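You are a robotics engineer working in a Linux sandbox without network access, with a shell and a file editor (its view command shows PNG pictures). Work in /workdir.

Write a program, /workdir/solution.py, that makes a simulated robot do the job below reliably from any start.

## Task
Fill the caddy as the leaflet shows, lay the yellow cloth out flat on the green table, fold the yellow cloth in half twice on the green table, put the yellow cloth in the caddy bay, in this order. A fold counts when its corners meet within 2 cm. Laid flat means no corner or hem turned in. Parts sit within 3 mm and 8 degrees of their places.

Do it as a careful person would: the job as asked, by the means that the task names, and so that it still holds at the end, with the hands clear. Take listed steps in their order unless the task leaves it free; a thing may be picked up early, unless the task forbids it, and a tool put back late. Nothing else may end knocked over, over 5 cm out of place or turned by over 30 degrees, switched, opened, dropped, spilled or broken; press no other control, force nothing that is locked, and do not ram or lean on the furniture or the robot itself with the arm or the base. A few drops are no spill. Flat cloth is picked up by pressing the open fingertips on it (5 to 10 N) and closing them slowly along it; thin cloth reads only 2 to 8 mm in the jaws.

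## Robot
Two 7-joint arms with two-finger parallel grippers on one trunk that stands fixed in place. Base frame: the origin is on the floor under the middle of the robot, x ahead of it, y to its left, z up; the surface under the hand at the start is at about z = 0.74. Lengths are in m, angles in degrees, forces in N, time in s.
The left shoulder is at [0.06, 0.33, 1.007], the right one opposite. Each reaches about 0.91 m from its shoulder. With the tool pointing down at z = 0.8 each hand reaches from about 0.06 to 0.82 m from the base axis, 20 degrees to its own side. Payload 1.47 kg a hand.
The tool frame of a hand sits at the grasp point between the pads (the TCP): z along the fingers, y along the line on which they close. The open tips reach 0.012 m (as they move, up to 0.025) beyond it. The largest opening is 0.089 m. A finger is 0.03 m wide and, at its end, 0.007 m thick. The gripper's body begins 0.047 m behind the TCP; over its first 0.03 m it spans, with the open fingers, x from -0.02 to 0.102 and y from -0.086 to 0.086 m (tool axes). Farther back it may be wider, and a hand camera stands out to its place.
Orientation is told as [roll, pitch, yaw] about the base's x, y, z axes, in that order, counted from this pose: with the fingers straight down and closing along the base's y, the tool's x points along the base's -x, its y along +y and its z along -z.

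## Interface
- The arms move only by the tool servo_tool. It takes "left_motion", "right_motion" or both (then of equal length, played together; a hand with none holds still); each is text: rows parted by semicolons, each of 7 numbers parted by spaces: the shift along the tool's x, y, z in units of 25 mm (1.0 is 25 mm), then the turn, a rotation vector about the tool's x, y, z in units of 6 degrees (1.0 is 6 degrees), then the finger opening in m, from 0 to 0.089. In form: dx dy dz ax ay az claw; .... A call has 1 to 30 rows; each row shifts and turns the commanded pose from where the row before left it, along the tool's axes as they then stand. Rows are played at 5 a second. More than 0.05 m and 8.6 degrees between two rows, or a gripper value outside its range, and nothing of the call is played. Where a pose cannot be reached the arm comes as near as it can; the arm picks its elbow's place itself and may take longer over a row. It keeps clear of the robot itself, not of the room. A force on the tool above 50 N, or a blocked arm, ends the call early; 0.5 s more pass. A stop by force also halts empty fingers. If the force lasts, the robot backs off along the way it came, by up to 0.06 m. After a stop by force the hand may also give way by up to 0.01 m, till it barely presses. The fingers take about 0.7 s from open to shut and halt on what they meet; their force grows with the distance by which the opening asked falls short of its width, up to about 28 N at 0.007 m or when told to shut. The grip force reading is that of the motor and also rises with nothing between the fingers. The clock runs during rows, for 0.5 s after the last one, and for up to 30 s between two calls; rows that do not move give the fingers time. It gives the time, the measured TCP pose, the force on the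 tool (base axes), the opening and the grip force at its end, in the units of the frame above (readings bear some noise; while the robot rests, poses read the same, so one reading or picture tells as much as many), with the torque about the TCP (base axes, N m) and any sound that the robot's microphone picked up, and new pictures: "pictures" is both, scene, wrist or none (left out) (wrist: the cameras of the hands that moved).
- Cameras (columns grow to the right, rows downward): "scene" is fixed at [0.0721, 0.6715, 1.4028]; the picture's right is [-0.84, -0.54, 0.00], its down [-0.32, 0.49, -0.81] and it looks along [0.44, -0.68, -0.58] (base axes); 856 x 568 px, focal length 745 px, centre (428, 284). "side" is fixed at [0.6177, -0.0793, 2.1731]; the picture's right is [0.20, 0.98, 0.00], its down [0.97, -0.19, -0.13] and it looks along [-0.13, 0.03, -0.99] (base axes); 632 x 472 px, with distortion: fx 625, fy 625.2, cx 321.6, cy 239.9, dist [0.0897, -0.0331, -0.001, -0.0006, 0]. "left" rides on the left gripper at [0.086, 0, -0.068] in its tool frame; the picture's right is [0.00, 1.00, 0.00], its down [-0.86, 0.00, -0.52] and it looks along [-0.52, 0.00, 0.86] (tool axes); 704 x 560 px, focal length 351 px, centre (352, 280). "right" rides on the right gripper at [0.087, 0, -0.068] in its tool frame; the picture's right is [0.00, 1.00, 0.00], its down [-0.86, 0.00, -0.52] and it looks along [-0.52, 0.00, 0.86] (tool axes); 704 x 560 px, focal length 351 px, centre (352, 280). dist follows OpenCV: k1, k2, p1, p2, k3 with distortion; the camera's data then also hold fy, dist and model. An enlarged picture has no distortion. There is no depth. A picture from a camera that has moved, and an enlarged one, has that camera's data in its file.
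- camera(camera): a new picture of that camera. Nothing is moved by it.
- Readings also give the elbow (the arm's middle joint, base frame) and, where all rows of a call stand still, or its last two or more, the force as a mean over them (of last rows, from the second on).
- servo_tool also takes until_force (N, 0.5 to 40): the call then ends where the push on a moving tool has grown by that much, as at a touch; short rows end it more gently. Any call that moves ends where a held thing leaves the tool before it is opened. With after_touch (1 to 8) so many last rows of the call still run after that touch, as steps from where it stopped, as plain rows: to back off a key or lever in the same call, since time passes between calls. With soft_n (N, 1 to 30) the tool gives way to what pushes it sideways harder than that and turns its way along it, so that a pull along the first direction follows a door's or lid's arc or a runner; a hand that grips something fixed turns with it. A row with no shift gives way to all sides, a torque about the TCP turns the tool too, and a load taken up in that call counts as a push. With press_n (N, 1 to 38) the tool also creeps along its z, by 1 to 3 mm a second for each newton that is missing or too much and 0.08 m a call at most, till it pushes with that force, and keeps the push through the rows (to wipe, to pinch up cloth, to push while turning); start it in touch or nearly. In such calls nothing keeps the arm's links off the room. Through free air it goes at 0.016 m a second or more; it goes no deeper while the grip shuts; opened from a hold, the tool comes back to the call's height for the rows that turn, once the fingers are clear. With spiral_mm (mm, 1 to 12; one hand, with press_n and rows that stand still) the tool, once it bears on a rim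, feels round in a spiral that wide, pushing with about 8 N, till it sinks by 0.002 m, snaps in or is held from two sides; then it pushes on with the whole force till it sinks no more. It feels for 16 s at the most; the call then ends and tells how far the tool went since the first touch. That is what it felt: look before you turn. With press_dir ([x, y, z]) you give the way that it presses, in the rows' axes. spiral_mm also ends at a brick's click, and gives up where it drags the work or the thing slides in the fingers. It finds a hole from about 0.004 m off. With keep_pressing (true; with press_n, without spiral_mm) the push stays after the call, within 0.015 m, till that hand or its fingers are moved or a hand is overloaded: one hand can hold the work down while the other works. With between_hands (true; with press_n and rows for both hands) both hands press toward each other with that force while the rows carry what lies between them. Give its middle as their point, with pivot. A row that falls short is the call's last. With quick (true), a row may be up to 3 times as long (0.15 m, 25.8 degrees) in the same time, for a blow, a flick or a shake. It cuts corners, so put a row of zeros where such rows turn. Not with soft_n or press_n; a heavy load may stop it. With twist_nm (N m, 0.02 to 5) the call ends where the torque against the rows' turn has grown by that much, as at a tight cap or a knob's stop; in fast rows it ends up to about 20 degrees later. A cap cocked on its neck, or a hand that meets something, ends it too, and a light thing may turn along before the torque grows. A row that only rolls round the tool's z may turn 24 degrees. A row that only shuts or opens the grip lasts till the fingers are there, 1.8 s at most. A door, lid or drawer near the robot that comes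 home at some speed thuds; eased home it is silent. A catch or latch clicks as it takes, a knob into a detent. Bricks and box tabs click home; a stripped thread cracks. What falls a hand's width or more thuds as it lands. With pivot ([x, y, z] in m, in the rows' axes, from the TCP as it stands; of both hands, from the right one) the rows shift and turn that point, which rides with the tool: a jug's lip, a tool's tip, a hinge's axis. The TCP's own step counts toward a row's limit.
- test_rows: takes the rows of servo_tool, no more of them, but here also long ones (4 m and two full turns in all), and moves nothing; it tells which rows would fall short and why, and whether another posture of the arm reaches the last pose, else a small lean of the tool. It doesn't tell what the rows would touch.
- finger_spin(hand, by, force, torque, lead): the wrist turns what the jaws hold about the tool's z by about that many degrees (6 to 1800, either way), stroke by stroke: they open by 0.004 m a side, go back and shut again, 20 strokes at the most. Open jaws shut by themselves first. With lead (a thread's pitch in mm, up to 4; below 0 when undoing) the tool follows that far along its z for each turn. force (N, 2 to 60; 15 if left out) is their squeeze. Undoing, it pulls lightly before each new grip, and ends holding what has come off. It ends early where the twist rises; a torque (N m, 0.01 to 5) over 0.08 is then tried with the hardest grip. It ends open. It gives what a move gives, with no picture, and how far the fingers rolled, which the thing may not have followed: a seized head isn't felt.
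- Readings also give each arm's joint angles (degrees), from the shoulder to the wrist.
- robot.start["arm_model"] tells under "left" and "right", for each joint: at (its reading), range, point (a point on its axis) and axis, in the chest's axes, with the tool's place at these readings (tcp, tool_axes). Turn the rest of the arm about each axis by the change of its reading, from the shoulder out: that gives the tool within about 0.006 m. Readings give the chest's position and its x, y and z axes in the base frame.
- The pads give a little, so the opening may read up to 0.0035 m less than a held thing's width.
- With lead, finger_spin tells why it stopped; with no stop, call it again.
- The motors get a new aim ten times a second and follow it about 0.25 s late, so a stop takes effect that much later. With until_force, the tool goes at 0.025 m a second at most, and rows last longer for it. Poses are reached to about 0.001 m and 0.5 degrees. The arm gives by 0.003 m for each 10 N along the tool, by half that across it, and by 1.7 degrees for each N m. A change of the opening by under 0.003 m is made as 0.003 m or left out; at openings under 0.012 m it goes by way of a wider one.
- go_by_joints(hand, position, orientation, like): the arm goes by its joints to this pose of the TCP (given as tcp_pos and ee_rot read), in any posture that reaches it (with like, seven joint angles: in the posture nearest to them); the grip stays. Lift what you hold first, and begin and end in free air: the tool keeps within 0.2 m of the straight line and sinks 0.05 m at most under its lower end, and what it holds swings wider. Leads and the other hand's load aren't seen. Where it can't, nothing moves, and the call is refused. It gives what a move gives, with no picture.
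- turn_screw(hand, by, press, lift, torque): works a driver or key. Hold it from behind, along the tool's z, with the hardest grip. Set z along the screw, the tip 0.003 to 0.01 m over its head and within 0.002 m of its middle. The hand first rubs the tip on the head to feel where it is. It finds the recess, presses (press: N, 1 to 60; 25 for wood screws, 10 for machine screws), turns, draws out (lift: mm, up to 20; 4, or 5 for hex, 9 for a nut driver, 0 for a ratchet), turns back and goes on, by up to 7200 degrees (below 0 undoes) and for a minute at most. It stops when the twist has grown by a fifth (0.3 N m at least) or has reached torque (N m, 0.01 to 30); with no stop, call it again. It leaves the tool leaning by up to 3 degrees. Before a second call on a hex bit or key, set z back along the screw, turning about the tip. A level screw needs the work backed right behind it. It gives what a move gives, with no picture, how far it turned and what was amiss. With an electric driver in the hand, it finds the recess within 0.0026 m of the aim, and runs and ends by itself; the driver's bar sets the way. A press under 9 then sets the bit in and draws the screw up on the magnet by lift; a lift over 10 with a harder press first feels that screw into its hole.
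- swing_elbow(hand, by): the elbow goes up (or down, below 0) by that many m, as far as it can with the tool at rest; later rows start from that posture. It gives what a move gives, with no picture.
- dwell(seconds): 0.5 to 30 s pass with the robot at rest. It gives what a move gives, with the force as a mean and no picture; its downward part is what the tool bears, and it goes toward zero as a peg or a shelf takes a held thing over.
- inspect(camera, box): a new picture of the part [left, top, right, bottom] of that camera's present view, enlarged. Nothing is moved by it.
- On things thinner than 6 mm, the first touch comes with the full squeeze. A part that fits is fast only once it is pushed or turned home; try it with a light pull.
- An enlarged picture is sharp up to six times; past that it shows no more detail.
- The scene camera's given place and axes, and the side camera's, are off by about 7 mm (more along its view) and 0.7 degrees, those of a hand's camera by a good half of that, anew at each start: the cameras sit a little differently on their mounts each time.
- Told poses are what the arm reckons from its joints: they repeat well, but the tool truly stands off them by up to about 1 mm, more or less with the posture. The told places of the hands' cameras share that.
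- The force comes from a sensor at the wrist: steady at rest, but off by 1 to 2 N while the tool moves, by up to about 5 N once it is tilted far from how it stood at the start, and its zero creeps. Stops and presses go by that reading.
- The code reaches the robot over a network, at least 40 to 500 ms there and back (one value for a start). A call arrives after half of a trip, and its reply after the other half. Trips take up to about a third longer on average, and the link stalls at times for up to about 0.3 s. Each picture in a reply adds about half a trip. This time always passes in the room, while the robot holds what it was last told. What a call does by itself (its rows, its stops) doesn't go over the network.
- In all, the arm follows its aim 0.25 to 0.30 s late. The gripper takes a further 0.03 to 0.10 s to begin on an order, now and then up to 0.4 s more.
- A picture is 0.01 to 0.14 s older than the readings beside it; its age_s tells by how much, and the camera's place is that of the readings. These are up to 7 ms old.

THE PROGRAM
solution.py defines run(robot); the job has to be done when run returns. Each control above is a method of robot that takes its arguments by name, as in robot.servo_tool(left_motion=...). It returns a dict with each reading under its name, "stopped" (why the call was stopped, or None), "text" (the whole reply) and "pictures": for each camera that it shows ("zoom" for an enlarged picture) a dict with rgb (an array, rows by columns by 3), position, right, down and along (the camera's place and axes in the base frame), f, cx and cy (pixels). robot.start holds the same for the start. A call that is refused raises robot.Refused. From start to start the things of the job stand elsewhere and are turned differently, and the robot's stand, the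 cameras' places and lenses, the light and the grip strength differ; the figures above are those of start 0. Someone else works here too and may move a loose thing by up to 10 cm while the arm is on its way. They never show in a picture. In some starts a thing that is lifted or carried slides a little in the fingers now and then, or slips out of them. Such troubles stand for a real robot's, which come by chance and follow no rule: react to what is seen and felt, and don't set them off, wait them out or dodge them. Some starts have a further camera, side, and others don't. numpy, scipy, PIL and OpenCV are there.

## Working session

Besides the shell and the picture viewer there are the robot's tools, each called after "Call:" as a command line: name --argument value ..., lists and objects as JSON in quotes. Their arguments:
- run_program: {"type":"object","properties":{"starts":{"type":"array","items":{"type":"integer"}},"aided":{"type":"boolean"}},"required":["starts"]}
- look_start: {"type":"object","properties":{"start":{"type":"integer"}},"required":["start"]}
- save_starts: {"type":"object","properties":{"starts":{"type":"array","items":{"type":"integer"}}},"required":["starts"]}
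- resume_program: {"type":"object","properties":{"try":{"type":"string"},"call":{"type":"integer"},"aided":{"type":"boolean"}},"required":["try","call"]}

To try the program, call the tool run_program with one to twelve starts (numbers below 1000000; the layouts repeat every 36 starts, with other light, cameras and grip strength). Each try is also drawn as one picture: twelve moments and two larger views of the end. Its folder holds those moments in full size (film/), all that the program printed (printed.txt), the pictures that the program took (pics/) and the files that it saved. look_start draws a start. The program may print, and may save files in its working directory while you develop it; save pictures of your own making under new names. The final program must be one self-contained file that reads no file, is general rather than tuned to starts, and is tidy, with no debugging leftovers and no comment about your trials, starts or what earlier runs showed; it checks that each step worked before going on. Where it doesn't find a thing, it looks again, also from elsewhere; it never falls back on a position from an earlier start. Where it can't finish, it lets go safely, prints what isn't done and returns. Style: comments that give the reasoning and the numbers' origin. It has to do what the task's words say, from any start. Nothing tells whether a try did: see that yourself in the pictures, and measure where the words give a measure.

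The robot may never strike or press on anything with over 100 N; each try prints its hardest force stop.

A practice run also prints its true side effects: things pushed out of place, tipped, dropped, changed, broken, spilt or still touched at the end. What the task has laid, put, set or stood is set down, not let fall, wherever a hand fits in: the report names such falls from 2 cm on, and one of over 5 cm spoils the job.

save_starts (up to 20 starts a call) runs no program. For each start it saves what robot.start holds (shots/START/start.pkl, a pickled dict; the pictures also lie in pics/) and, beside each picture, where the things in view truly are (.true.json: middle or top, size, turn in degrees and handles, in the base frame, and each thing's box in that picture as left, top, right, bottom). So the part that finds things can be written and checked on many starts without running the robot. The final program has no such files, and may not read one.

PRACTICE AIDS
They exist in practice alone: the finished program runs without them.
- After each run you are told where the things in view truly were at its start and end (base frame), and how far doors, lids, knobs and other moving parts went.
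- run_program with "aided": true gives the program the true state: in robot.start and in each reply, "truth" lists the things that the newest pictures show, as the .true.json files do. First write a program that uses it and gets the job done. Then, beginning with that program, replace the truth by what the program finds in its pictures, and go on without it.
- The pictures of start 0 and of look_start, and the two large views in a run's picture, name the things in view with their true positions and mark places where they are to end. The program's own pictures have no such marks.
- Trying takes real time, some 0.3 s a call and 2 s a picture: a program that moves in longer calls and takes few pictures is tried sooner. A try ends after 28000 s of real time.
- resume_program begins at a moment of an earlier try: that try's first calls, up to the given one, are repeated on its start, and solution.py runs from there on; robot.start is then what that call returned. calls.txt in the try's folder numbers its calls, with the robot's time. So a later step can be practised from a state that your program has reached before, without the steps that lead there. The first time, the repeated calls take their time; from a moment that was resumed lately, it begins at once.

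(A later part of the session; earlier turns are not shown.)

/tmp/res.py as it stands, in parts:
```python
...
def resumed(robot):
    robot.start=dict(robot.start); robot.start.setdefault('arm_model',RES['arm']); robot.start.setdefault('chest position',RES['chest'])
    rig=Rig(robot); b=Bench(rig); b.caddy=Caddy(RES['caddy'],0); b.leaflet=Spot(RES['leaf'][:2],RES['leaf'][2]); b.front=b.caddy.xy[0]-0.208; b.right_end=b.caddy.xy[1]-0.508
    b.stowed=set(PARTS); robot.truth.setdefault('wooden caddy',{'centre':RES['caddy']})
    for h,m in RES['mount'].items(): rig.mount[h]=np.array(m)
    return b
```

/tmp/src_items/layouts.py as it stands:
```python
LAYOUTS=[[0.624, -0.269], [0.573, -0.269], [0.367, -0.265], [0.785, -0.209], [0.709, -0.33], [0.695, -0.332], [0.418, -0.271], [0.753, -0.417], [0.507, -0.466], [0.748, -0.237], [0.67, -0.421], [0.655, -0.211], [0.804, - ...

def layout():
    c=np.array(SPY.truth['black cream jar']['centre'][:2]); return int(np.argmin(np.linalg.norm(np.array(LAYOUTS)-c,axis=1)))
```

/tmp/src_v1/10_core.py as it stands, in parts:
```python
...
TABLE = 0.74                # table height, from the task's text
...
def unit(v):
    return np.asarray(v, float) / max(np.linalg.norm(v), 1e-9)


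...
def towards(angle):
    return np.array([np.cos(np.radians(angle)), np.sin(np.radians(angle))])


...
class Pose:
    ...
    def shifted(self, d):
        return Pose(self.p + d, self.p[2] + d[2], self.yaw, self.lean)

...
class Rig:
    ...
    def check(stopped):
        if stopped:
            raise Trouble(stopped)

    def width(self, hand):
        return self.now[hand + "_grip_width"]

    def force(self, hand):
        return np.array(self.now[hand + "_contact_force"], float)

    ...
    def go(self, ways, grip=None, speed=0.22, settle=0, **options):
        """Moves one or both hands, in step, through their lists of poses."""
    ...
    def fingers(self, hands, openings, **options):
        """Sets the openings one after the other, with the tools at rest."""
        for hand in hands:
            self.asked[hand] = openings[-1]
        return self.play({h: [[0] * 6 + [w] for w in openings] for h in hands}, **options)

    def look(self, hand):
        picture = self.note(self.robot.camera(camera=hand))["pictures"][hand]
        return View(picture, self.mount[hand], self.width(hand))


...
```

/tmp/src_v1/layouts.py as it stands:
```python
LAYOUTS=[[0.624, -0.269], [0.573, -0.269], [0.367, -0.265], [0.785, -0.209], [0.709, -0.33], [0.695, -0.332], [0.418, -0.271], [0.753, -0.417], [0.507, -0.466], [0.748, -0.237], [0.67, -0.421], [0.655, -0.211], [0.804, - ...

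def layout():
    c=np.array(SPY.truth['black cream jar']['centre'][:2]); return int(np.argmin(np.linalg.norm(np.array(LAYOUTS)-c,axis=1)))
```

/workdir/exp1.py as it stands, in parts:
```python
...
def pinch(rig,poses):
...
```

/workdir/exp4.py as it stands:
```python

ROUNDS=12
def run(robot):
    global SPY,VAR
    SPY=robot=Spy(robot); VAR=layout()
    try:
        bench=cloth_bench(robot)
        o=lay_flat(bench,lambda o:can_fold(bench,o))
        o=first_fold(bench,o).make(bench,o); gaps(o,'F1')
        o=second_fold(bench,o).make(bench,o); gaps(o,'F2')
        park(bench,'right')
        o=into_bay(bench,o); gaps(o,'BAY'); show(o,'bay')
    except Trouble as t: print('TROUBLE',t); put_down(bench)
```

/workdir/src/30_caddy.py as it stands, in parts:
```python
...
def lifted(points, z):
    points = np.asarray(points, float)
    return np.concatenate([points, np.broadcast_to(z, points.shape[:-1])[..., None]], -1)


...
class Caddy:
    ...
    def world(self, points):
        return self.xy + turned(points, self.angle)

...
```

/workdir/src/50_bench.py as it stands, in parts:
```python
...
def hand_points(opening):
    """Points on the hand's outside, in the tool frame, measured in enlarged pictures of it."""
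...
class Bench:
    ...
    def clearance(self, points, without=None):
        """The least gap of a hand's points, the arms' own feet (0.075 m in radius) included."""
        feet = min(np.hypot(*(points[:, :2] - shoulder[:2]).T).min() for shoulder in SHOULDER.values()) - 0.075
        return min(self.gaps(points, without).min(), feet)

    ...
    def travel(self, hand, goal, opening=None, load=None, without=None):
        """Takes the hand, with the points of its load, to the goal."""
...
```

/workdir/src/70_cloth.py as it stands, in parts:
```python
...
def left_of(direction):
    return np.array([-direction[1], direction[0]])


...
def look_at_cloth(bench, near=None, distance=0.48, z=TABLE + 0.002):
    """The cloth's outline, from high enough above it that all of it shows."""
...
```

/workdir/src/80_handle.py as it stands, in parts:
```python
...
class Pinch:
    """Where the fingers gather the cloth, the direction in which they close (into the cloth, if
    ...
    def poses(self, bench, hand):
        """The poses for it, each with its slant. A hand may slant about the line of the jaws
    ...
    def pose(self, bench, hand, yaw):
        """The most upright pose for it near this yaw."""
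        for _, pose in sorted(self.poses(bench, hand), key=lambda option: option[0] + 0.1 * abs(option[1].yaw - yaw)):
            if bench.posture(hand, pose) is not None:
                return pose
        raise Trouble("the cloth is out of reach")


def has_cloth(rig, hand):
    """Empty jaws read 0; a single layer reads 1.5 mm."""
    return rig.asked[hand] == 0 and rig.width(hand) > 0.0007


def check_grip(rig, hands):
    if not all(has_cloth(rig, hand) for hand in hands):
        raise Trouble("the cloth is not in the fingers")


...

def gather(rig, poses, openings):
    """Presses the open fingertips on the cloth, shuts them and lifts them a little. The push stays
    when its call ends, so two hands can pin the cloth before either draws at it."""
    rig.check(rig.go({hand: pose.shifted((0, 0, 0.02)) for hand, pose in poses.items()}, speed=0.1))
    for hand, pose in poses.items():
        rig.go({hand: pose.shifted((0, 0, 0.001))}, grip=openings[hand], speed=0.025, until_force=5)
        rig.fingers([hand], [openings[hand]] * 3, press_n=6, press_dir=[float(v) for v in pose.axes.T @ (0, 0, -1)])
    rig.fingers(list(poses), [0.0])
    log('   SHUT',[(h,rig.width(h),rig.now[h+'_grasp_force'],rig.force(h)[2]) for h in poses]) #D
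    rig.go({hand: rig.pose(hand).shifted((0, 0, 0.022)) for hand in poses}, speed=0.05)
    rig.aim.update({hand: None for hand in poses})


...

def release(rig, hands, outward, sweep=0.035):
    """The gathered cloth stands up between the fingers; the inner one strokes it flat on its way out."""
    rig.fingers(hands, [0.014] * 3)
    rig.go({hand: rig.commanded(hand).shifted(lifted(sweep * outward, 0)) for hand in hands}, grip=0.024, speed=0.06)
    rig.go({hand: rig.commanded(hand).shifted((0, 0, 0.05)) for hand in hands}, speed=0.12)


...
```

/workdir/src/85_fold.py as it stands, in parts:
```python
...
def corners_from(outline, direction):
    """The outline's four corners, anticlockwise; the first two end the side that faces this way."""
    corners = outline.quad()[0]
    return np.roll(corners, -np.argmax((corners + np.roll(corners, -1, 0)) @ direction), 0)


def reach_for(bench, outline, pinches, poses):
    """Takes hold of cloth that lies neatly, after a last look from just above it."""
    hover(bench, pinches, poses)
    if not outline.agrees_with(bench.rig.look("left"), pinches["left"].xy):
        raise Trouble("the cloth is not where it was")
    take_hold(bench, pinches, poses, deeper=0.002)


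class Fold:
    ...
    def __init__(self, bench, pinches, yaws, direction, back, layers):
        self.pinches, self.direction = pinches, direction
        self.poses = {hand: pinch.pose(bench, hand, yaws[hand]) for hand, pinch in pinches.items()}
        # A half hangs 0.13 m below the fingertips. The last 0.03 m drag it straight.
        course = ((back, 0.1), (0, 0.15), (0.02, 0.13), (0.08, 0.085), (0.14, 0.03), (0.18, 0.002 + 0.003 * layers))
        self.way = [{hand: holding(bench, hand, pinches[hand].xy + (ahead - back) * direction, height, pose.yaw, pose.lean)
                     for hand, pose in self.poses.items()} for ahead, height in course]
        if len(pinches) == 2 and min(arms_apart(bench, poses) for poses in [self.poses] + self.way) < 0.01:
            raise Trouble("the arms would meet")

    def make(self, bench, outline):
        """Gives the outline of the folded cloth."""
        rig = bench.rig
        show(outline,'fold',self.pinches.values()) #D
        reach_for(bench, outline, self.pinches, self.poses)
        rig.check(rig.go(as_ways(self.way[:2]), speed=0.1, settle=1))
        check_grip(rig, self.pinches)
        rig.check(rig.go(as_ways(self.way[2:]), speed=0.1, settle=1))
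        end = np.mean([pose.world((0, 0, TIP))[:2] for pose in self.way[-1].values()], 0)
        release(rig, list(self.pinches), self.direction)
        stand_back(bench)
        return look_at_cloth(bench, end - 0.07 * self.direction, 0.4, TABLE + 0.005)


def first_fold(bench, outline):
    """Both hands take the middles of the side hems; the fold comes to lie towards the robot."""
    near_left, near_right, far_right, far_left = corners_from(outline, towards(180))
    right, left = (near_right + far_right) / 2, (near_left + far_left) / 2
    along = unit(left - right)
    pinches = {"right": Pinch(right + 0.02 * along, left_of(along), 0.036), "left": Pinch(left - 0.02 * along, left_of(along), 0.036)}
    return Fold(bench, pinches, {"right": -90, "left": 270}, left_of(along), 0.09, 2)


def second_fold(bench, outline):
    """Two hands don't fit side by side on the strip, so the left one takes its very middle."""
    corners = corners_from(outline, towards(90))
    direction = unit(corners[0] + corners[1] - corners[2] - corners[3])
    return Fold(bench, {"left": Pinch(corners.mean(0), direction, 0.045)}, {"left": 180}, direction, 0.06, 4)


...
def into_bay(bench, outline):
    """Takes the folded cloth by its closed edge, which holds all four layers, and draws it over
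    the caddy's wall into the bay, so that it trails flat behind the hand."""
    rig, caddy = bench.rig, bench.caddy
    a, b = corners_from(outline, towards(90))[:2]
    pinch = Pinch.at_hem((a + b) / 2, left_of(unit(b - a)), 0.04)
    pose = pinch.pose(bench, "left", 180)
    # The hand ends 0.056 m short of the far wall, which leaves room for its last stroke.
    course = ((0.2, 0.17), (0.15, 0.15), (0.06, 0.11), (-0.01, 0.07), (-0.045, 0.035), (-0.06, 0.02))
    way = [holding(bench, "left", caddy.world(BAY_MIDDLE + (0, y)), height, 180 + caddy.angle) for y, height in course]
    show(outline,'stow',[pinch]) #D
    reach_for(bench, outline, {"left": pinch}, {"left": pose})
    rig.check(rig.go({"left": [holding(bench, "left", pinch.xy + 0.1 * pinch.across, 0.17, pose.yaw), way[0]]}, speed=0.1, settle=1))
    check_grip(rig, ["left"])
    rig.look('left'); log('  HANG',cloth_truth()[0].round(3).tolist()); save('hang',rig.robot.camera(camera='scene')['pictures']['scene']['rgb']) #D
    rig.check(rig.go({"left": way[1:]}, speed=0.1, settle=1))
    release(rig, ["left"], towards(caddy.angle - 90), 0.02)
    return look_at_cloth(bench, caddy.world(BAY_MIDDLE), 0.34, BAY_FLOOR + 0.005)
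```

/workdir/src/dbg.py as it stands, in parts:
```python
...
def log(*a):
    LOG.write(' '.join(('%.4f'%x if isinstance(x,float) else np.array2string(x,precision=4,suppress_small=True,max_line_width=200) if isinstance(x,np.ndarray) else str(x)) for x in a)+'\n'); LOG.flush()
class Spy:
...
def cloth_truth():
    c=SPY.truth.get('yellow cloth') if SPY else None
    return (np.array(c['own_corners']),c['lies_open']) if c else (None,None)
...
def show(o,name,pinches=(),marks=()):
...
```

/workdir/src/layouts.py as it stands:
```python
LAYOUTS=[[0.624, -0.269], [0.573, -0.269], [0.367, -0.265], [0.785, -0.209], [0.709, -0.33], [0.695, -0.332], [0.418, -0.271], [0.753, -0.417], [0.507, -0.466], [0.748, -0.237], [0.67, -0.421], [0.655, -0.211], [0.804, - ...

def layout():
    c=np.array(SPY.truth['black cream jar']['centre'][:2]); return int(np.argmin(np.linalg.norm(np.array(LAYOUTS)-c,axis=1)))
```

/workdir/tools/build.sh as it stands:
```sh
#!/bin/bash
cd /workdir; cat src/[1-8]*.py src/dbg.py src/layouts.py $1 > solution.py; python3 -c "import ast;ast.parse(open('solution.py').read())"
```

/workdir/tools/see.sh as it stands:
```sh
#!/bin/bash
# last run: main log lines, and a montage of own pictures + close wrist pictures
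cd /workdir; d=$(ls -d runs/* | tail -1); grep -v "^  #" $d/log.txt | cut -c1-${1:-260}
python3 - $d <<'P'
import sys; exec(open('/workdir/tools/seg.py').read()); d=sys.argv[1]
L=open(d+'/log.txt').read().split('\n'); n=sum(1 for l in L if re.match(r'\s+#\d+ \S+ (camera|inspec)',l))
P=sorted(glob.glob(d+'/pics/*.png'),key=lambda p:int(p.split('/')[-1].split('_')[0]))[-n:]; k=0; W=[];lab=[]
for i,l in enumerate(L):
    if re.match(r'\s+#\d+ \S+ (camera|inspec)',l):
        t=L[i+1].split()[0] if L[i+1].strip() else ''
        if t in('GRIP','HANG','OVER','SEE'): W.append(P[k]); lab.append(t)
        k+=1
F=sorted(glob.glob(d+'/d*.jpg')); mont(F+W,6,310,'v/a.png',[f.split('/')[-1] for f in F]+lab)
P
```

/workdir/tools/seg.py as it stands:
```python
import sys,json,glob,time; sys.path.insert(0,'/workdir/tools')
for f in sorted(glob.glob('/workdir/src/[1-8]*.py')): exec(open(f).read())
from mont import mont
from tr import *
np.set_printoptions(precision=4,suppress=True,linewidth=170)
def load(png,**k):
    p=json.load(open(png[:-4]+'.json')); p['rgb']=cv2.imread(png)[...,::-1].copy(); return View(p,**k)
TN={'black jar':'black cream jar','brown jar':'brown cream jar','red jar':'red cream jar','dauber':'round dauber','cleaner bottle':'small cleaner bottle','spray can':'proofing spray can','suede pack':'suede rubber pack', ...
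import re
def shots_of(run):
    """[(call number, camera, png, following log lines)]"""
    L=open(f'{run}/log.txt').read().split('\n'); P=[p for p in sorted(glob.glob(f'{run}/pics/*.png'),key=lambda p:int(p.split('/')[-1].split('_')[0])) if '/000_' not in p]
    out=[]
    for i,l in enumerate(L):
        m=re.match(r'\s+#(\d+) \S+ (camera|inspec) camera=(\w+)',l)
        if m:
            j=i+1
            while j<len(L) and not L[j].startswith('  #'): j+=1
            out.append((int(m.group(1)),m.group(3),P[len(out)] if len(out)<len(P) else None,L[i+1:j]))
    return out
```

```bash
cd /workdir && tools/see.sh 300; grep -E "^  #" runs/020_start17/log.txt | sed -n '18,40p' | cut -c1-170
```

```text
STATE 0.0855 0.9900 True 0.0052 True [[0.33, 0.085, 0.741], [0.308, 0.378, 0.747], [0.591, 0.406, 0.754], [0.625, 0.119, 0.741]]
   SHUT [('right', 0.0026, 27.6, np.float64(2.0)), ('left', 0.0026, 23.3, np.float64(5.1))]
   GRIP [('right', 0.0026, 27.5, 0.036, 0), ('left', 0.0026, 23.4, 0.036, 0)]
STATE F1 0.0428 0.0069 True [0.2937 0.146  0.296  0.1445] 3d [0.0112 0.0187] 2d [0.0112 0.005 ] [[0.514, 0.101, 0.746], [0.486, 0.396, 0.741], [0.482, 0.399, 0.759], [0.519, 0.111, 0.746]]
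   SHUT [('left', 0.0019, 27.6, np.float64(7.7))]
   GRIP [('left', 0.0019, 27.6, 0.045, 0)]
STATE F2 0.0258 0.0339 True [0.1542 0.1746 0.253  0.1315] 3d [0.1643] 2d [0.1641] [[0.425, 0.155, 0.75], [0.43, 0.319, 0.741], [0.494, 0.246, 0.741], [0.488, 0.25, 0.753]]
   SHUT [('left', 0.0032, 27.7, np.float64(3.8))]
   GRIP [('left', 0.0032, 28.0, 0.04, 0)]
  HANG [[0.445, 0.115, 0.748], [0.364, 0.26, 0.744], [0.495, 0.133, 0.811], [0.478, 0.118, 0.808]]
STATE BAY 0.0301 0.0407 True [0.3054 0.1598 0.2126 0.1093] 3d [0.2023] 2d [0.2022] [[0.401, 0.064, 0.741], [0.391, 0.105, 0.769], [0.512, -0.057, 0.762], [0.498, -0.052, 0.747]]
  #18 288.0 servo_  l n3 p[0.3265, 0.3626, 0.7729] r[0.3, -0.2, -84.8] F[-0.2, 0.3, 0.1] w0.0243 g0 j7=88 e[0.05 0.33 1.3 ] r n3 p[0.3499, 0.1095, 0.7729] r[0.1, 0.0, -84
  #19 289.5 servo_  l n3 p[0.3263, 0.3624, 0.823] r[0.4, -0.2, -84.8] F[-0.1, 0.1, 0.3] w0.0243 g0 j7=88 e[-0.02  0.32  1.29] r n3 p[0.3488, 0.1093, 0.8228] r[0.0, 0.0, -
  #20 291.6 go_by_ hand=right position=[0.36, -0.14, 0.96] orientation=[0.0, 0.0, -84.9] like=[32.35972264803867, -21.776878231523206, 0.0, 139.67274474733586, 0.00492523
  #21 294.2 go_by_ hand=left position=[0.46700824102581695, 0.24502528513615518, 1.056397819538182] orientation=[0.0, 0.0, 180.0] like=[11.78873381294639, -12.33438607789
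  #22 296.0 servo_  l n2 p[0.4674, 0.2452, 1.0565] r[0.1, -0.1, 180.0] F[-0.2, 0.2, -0.1] w0.0890 g0 j7=12 e[0.05 0.33 1.3 ]
  #23 296.0 camera camera=left
  #24 298.5 servo_  l n1 p[0.4674, 0.2452, 1.0565] r[0.1, -0.1, 180.0] F[-0.1, 0.1, -0.1] w0.0445 g0 j7=12 e[0.05 0.33 1.3 ]
  #25 300.5 go_by_ hand=left position=[0.43027540918320817, 0.24483449782739045, 0.8226122448979591] orientation=[0.0, 0.0, -174.6005374798733] like=[12.948292190686242, 
  #26 300.5 camera camera=left
  #27 302.6 servo_  l n2 p[0.4304, 0.2449, 0.782] r[0.0, -0.3, -174.6] F[-0.4, 0.2, 0.1] w0.0445 g0 j7=18 e[0.13 0.31 1.29]
  #28 304.6 servo_ until_force=5 l n4 p[0.431, 0.2448, 0.7661] r[0.0, -0.2, -174.6] F[-0.6, 0.4, 1.2] w0.0448 g0 j7=18 e[0.15 0.31 1.29] STOP stopped in row 4 (left hand)
  #29 306.4 servo_ press_n=6 press_dir=[0.0, 0.0, 1.0] l n3 p[0.4311, 0.2449, 0.7657] r[0.0, -0.1, -174.6] F[-1.8, 0.0, 6.8] w0.0448 g1 j7=18 e[0.15 0.31 1.29]
  #30 308.8 servo_  l n1 p[0.432, 0.2445, 0.7668] r[0.3, 0.2, -174.5] F[-0.9, -0.1, 7.7] w0.0019 g28 j7=18 e[0.15 0.31 1.29]
  #31 310.4 servo_  l n3 p[0.4298, 0.2449, 0.7852] r[0.3, 0.0, -174.5] F[-0.3, 0.2, 0.1] w0.0019 g28 j7=18 e[0.13 0.31 1.3 ]
  #32 313.1 servo_  l n9 p[0.4363, 0.1845, 0.915] r[-0.3, 0.1, -174.9] F[-0.2, 0.3, -0.1] w0.0019 g28 j7=26 e[0.06 0.32 1.3 ]
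  #33 317.1 servo_  l n15 p[0.4194, 0.3646, 0.7798] r[-0.3, 0.1, -174.8] F[-0.2, 0.0, 0.1] w0.0019 g28 j7=-0 e[0.12 0.33 1.3 ]
  #34 318.9 servo_  l n3 p[0.4195, 0.3643, 0.7799] r[-0.3, 0.1, -174.9] F[-0.3, 0.1, 0.2] w0.0141 g0 j7=-0 e[0.12 0.33 1.3 ]
  #35 320.5 servo_  l n3 p[0.416, 0.3998, 0.7799] r[-0.3, 0.1, -174.9] F[-0.2, 0.1, -0.2] w0.0240 g0 j7=-6 e[0.12 0.34 1.3 ]
  #36 322.1 servo_  l n3 p[0.4157, 0.3988, 0.8305] r[-0.3, 0.1, -174.8] F[0.0, 0.1, 0.1] w0.0240 g0 j7=-4 e[0.08 0.34 1.3 ]
  #37 324.1 go_by_ hand=left position=[0.4501973845686057, 0.2946126401958866, 1.056397819538182] orientation=[0.0, 0.0, 180.0] like=[5.17875591762051, -16.96963272045248
  #38 326.1 servo_  l n2 p[0.4499, 0.2946, 1.0564] r[-0.1, 0.0, 180.0] F[-0.3, 0.3, 0.0] w0.0890 g0 j7=6 e[0.02 0.33 1.3 ]
  #39 326.1 camera camera=left
  #40 328.6 go_by_ hand=right position=[0.42, -0.3, 1.06] orientation=[0.0, 0.0, -85.23635830927381] like=[4.778674245906935, -22.923626272730587, 0.0, 124.13217126267992
```

View /workdir/v/a.png

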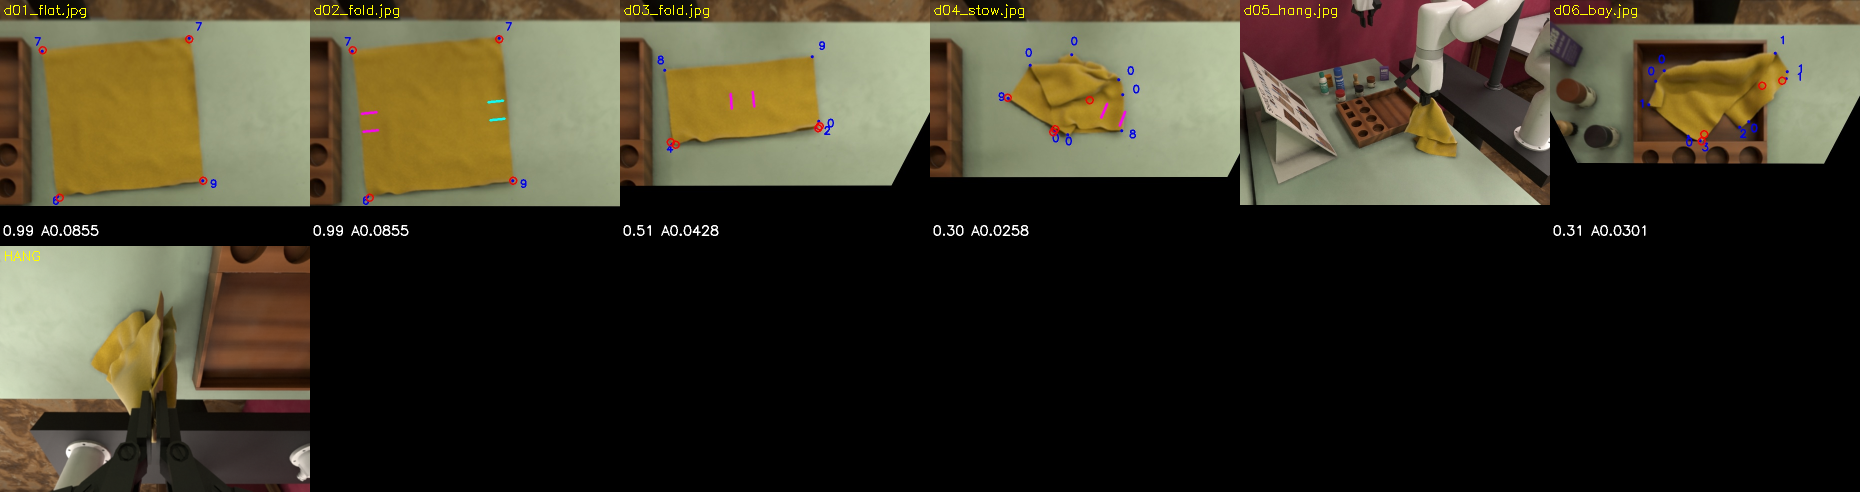

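```bash
cd /workdir && grep -E "GRIP|STATE|HANG|OVER" runs/016_start17/log.txt | cut -c1-260; grep -B3 "GRIP" runs/016_start17/log.txt | cut -c1-200 | tail -5; ls runs/020_start17/pics runs/016_start17/pics | tail -40 | tr '\n' ' '; grep -n . runs/020_start17/calls.txt | sed -n '140,160p' | cut -c1-110
```

```text
STATE 0.0853 0.0059 [0.2952 0.2918 0.2929 0.2897] [[0.33, 0.085, 0.741], [0.308, 0.378, 0.747], [0.591, 0.406, 0.754], [0.625, 0.119, 0.741]] [0.284 0.289 0.294 0.297 0.409 0.414]
   GRIP [('right', 0.0029, 10.0), ('left', 0.0026, 27.5)] [[0.349, 0.083, 0.741], [0.32, 0.376, 0.746], [0.568, 0.408, 0.754], [0.608, 0.12, 0.741]]
  HANG [[0.4, 0.09, 0.759], [0.367, 0.382, 0.761], [0.387, 0.389, 0.763], [0.4, 0.1, 0.755]]
  OVER [array([0.573 , 0.1304, 0.7732]), array([0.5491, 0.3826, 0.773 ])] [[0.446, 0.095, 0.742], [0.423, 0.384, 0.765], [0.436, 0.393, 0.741], [0.445, 0.099, 0.741]]
STATE 0.0436 0.0046 [0.3004 0.1469 0.2919 0.1473] [[0.446, 0.095, 0.742], [0.423, 0.384, 0.765], [0.436, 0.393, 0.741], [0.445, 0.099, 0.741]] [0.004 0.029 0.287 0.291 0.294 0.298]
   GRIP [('left', 0.0038, 28.0)] [[0.446, 0.109, 0.743], [0.424, 0.373, 0.747], [0.422, 0.379, 0.741], [0.444, 0.114, 0.742]]
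  HANG [[0.435, 0.191, 0.756], [0.441, 0.214, 0.757], [0.448, 0.202, 0.747], [0.441, 0.191, 0.754]]
  OVER [array([0.4889, 0.3911, 0.7787])] [[0.431, 0.249, 0.745], [0.43, 0.27, 0.741], [0.436, 0.255, 0.742], [0.432, 0.25, 0.744]]
STATE 0.0228 0.0089 [0.1543 0.1518 0.1516 0.1484] [[0.429, 0.255, 0.745], [0.43, 0.27, 0.741], [0.436, 0.255, 0.742], [0.431, 0.253, 0.745]] [0.003 0.006 0.008 0.016 0.016 0.017]
--
  #34 317.7 servo_ press_n=7 press_dir=[0.0, 0.0, 1.0] l n5 p[0.5035, 0.251, 0.767] r[0.0, 0.4, -174.2] F[-0.2, 0.6, 5.7] w0.0038 g28 j7=17 e[0.19 0.31 1.27]
  #35 319.0 servo_  l n2 p[0.4998, 0.2512, 0.7795] r[-0.3, -0.3, -174.2] F[-0.1, 0.4, 0.2] w0.0038 g28 j7=17 e[0.18 0.31 1.28]
  #36 319.0 camera camera=left
   GRIP [('left', 0.0038, 28.0)] [[0.446, 0.109, 0.743], [0.424, 0.373, 0.747], [0.422, 0.379, 0.741], [0.444, 0.114, 0.742]]
175_scene.json 175_scene.png 177_left.json 177_left.png 185_left.json 185_left.png 188_left.json 188_left.png 193_left.json 193_left.png 196_left.json 196_left.png 197_scene.json 197_scene.png 199_left.json 199_left.png 205_left.json 205_left.png  runs/020_start17/pics: 154_left.json 154_left.png 156_left.json 156_left.png 161_left.json 161_left.png 180_left.json 180_left.png 183_left.json 183_left.png 197_left.json 197_left.png 202_left.json 202_left.png 209_left.json 209_left.png 210_scene.json 210_scene.png 217_left.json 217_left.png 140:140 286.4 s servo_tool
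141:141 288.0 s servo_tool
142:142 289.5 s servo_tool
143:143 291.6 s go_by_joints
144:144 294.2 s go_by_joints
145:145 296.0 s servo_tool
146:146 296.6 s camera
147:147 298.5 s servo_tool
148:148 300.5 s go_by_joints
149:149 301.0 s camera
150:150 302.6 s servo_tool
151:151 304.6 s servo_tool
152:152 306.4 s servo_tool
153:153 308.8 s servo_tool
154:154 310.4 s servo_tool
155:155 313.1 s servo_tool
156:156 317.1 s servo_tool
157:157 318.9 s servo_tool
158:158 320.5 s servo_tool
159:159 322.1 s servo_tool
160:160 324.1 s go_by_joints
```

```bash
cd /workdir && cat > exp5.py <<'E'

ROUNDS=12
def run(robot):
    global SPY
    SPY=robot=Spy(robot); bench=resumed(robot); rig=bench.rig
    o=look_at_cloth(bench,np.array([0.43,0.245]),0.4,TABLE+0.005); q=corners_from(o,towards(90)); d=unit(q[0]+q[1]-q[2]-q[3]); m=q.mean(0)
    V=[(0.045,7,1),(0.045,10,0),(0.045,3,0),(0.045,7,8),(0.065,7,1),(0.045,14,1)]
    k=0
    for a in (0,0.07,-0.07,0.035):
        for b in (0,0.042,-0.042):
            op,f,mode=V[(k+k//6*2)%6]; k+=1
            p=Pinch(m+a*d+b*left_of(d),d,op).pose(bench,'left',180)
            if k==1: bench.travel('left',p.shifted((0,0,0.03)),op)
            rig.go({'left':[p.shifted((0,0,0.03)),p.shifted((0,0,0.004))]},grip=op,speed=0.12); rig.look('left'); c0=cloth_truth()[0]
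            rig.fingers(['left'],[op]*3+([] if mode==0 else list(np.linspace(op,0,mode+1)[1:])+[0.0]),press_n=f)
            if mode==0: rig.fingers(['left'],[0.0])
            fz=rig.force('left')[2]; rig.fingers(['left'],[0.0]*2); rig.look('left')
            log('GRIP',op,f,mode,'w',rig.width('left'),rig.now['left_grasp_force'],fz,np.round(1000*(cloth_truth()[0]-c0)[:,:2]@d))
            rig.fingers(['left'],[op]*4); rig.go({'left':rig.pose('left').shifted((0,0,0.03))}); rig.aim['left']=None
    show(look_at_cloth(bench),'end')
E
tools/build.sh "/tmp/res.py exp5.py"
```

```text
(no output)
```

Call:
resume_program --try "020_start17" --call 146 --aided true

```text
start 17: the program ran to its end; ended at 476 s after 97 calls; force stops 0; side effects: none; picture: runs/021_start17/film.png
truly, at the start (base frame, m): black cream jar middle [0.503, -0.243, 0.765], turned -11.0 degrees; brown cream jar middle [0.422, -0.291, 0.765], turned -36.0 degrees; red cream jar middle [0.591, -0.249, 0.765], turned 25.0 degrees; round dauber middle [0.486, -0.324, 0.775], turned 177.0 degrees; small cleaner bottle middle [0.637, -0.339, 0.796], turned -95.0 degrees; proofing spray can middle [0.567, -0.323, 0.801], turned 97.0 degrees; suede rubber pack middle [0.602, -0.395, 0.77], turned 178.0 degrees; lace pack middle [0.335, -0.319, 0.776], turned 158.0 degrees; yellow cloth middle [0.557, 0.289, 0.76], its own corners [[0.64, 0.321, 0.749], [0.589, 0.251, 0.741], [0.604, 0.214, 0.764], [0.499, 0.407, 0.742]], 21% lying open; green table top [0.62, 0.08, 0.74], turned -90.0 degrees; caddy bay top [0.422, -0.06, 0.746], turned -90.0 degrees; wooden caddy middle [0.48, -0.06, 0.758], turned -90.0 degrees
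truly, at the end (base frame, m): black cream jar middle [0.503, -0.243, 0.765], turned -11.0 degrees; brown cream jar middle [0.422, -0.291, 0.765], turned -36.0 degrees; red cream jar middle [0.591, -0.249, 0.765], turned 25.0 degrees; round dauber middle [0.486, -0.324, 0.775], turned 177.0 degrees; small cleaner bottle middle [0.637, -0.339, 0.796], turned -95.0 degrees; proofing spray can middle [0.567, -0.323, 0.801], turned 97.0 degrees; suede rubber pack middle [0.602, -0.395, 0.77], turned 178.0 degrees; lace pack middle [0.335, -0.319, 0.776], turned 158.0 degrees; yellow cloth middle [0.449, 0.234, 0.745], its own corners [[0.532, 0.123, 0.742], [0.493, 0.37, 0.741], [0.501, 0.359, 0.754], [0.533, 0.136, 0.743]], 42% lying open; green table top [0.62, 0.08, 0.74], turned -90.0 degrees; caddy bay top [0.422, -0.06, 0.746], turned -90.0 degrees; wooden caddy middle [0.48, -0.06, 0.758], turned -90.0 degrees
```

```bash
cd /workdir; tools/see.sh 200
```

```text
GRIP 0.0450 7 1 w 0.0019 25.3000 6.9000 [  3.  -8. -16.  15.]
GRIP 0.0450 10 0 w 0.0077 19.8000 12.6000 [  2.  -6. -11.   0.]
GRIP 0.0450 3 0 w 0.0032 27.9000 6.7000 [ 21. -12. -15.  28.]
GRIP 0.0450 7 8 w 0.0067 4.3000 7.2000 [  0. -20. -14.   0.]
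GRIP 0.0650 7 1 w 0.0035 28.4000 8.4000 [ 4. 15. 16.  4.]
GRIP 0.0450 14 1 w 0.0109 26.4000 14.5000 [  8. -19. -21.   8.]
GRIP 0.0450 3 0 w 0.0026 9.7000 4.9000 [-2.  0.  0.  1.]
GRIP 0.0450 7 8 w 0.0070 9.8000 6.3000 [-1. -5. -5.  5.]
GRIP 0.0650 7 1 w 0.0048 27.9000 7.3000 [ 32. -19. -19.  29.]
GRIP 0.0450 14 1 w 0.0035 27.6000 13.0000 [  0. -10. -11.   0.]
GRIP 0.0450 7 1 w 0.0080 18.6000 6.1000 [ 0. -3. -1.  0.]
GRIP 0.0450 10 0 w 0.0109 28.1000 14.2000 [ -3. -15. -21.  -3.]
```

View /workdir/v/a.png

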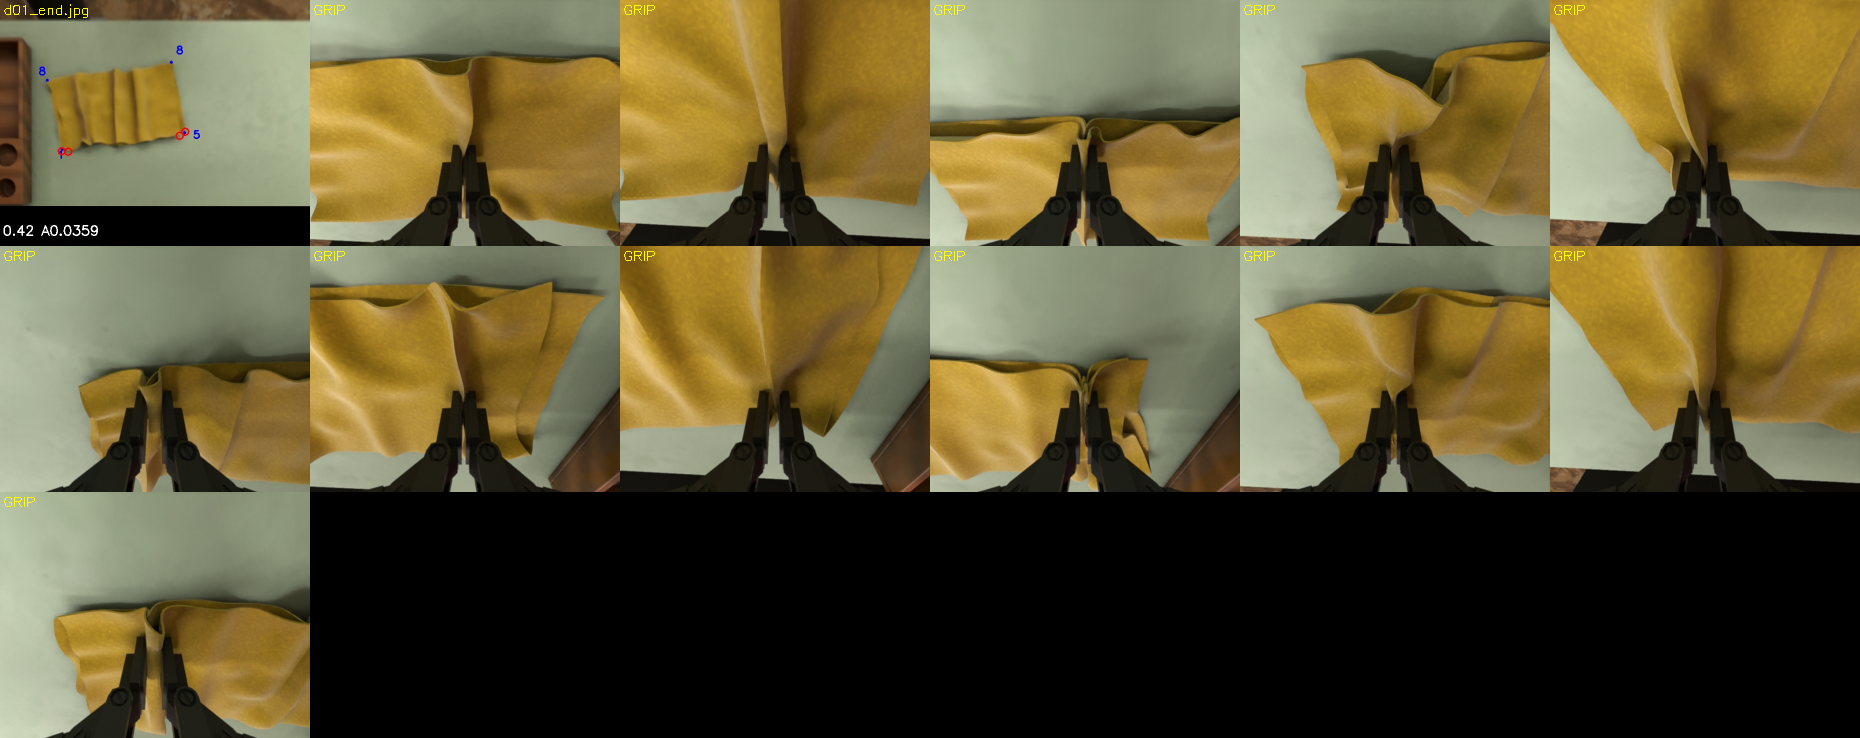

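```bash
cd /workdir && python3 - <<'E'
p='src/80_handle.py'; s=open(p).read()
a=s.index('def gather('); b=s.index('def release(')
s=s[:a]+'''def gather(rig, poses, openings, layers):
    """Presses the open fingertips on the cloth, shuts them and lifts them a little. The push stays
    when its call ends, so two hands can pin the cloth before either draws at it. Layers slide on
    each other unless they are pressed with the full 10 N and gathered slowly."""
    rig.check(rig.go({hand: pose.shifted((0, 0, 0.02)) for hand, pose in poses.items()}, speed=0.1))
    for hand, pose in poses.items():
        rig.go({hand: pose.shifted((0, 0, 0.001))}, grip=openings[hand], speed=0.025, until_force=5)
        shares = (1, 1, 1) + (SLOW if layers > 1 else ())
        rig.fingers([hand], [share * openings[hand] for share in shares], press_n=10 if layers > 1 else 6,
                    press_dir=[float(v) for v in pose.axes.T @ (0, 0, -1)])
    rig.fingers(list(poses), [0.0])
    log('   SHUT',[(h,rig.width(h),rig.now[h+'_grasp_force'],float(rig.force(h)[2])) for h in poses]) #D
    # Friction on the table may stall the fingers; they close fully once the push is off.
    rig.go({hand: [rig.pose(hand).shifted((0, 0, up)) for up in (0.004, 0.004, 0.022)] for hand in poses}, speed=0.05)
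    rig.aim.update({hand: None for hand in poses})


def take_hold(bench, pinches, poses, deeper=0.012, layers=1):
    """Pinches the cloth from above; a hand that comes up empty tries again, farther in."""
    rig, empty = bench.rig, poses
    gather(rig, poses, {hand: pinch.opening for hand, pinch in pinches.items()}, layers)
    log('   GRIP',[(h,rig.width(h),rig.now[h+'_grasp_force'],pinches[h].opening,round(np.linalg.norm(poses[h].lean))) for h in poses]) #D
    for _ in range(2):
        empty = {hand: pose.shifted(lifted(deeper * pinches[hand].across, 0)) for hand, pose in empty.items() if not has_cloth(rig, hand)}
        if empty and min(bench.clearance(pose.world(hand_points(0.04))) for pose in empty.values()) > 0.002:
            rig.fingers(list(empty), [0.04] * 2)
            gather(rig, empty, dict.fromkeys(empty, 0.04), layers)
            log('   REGRIP',[(h,rig.width(h),rig.now[h+'_grasp_force']) for h in empty]) #D
    check_grip(rig, poses)


'''+s[b:]
open(p,'w').write(s)
p='src/85_fold.py'; s=open(p).read()
s=s.replace("def reach_for(bench, outline, pinches, poses):","def reach_for(bench, outline, pinches, poses, layers):").replace("take_hold(bench, pinches, poses, deeper=0.002)","take_hold(bench, pinches, poses, 0.002, layers)")
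s=s.replace("self.pinches, self.direction = pinches, direction","self.pinches, self.direction, self.layers = pinches, direction, layers")
s=s.replace("0.002 + 0.003 * layers","0.002 + 0.006 * layers").replace("left_of(along), 0.09, 2)","left_of(along), 0.09, 1)").replace("direction, 0.045)}, {\"left\": 180}, direction, 0.06, 4)","direction, OPEN2)}, {\"left\": 180}, direction, 0.06, 2)")
s=s.replace("reach_for(bench, outline, self.pinches, self.poses)","reach_for(bench, outline, self.pinches, self.poses, self.layers)").replace('reach_for(bench, outline, {"left": pinch}, {"left": pose})','reach_for(bench, outline, {"left": pinch}, {"left": pose}, 4)')
open(p,'w').write(s)
p='exp4.py'; s=open(p).read()
s=s.replace("global SPY,VAR","global SPY,VAR,SLOW,OPEN2").replace("    try:\n","    SLOW=(0.8,0.6,0.4,0.2) if VAR%2 else (); OPEN2=0.055 if VAR%4<2 else 0.045\n    try:\n",1)
open(p,'w').write(s)
E
tools/build.sh exp4.py
```

```text
(no output)
```

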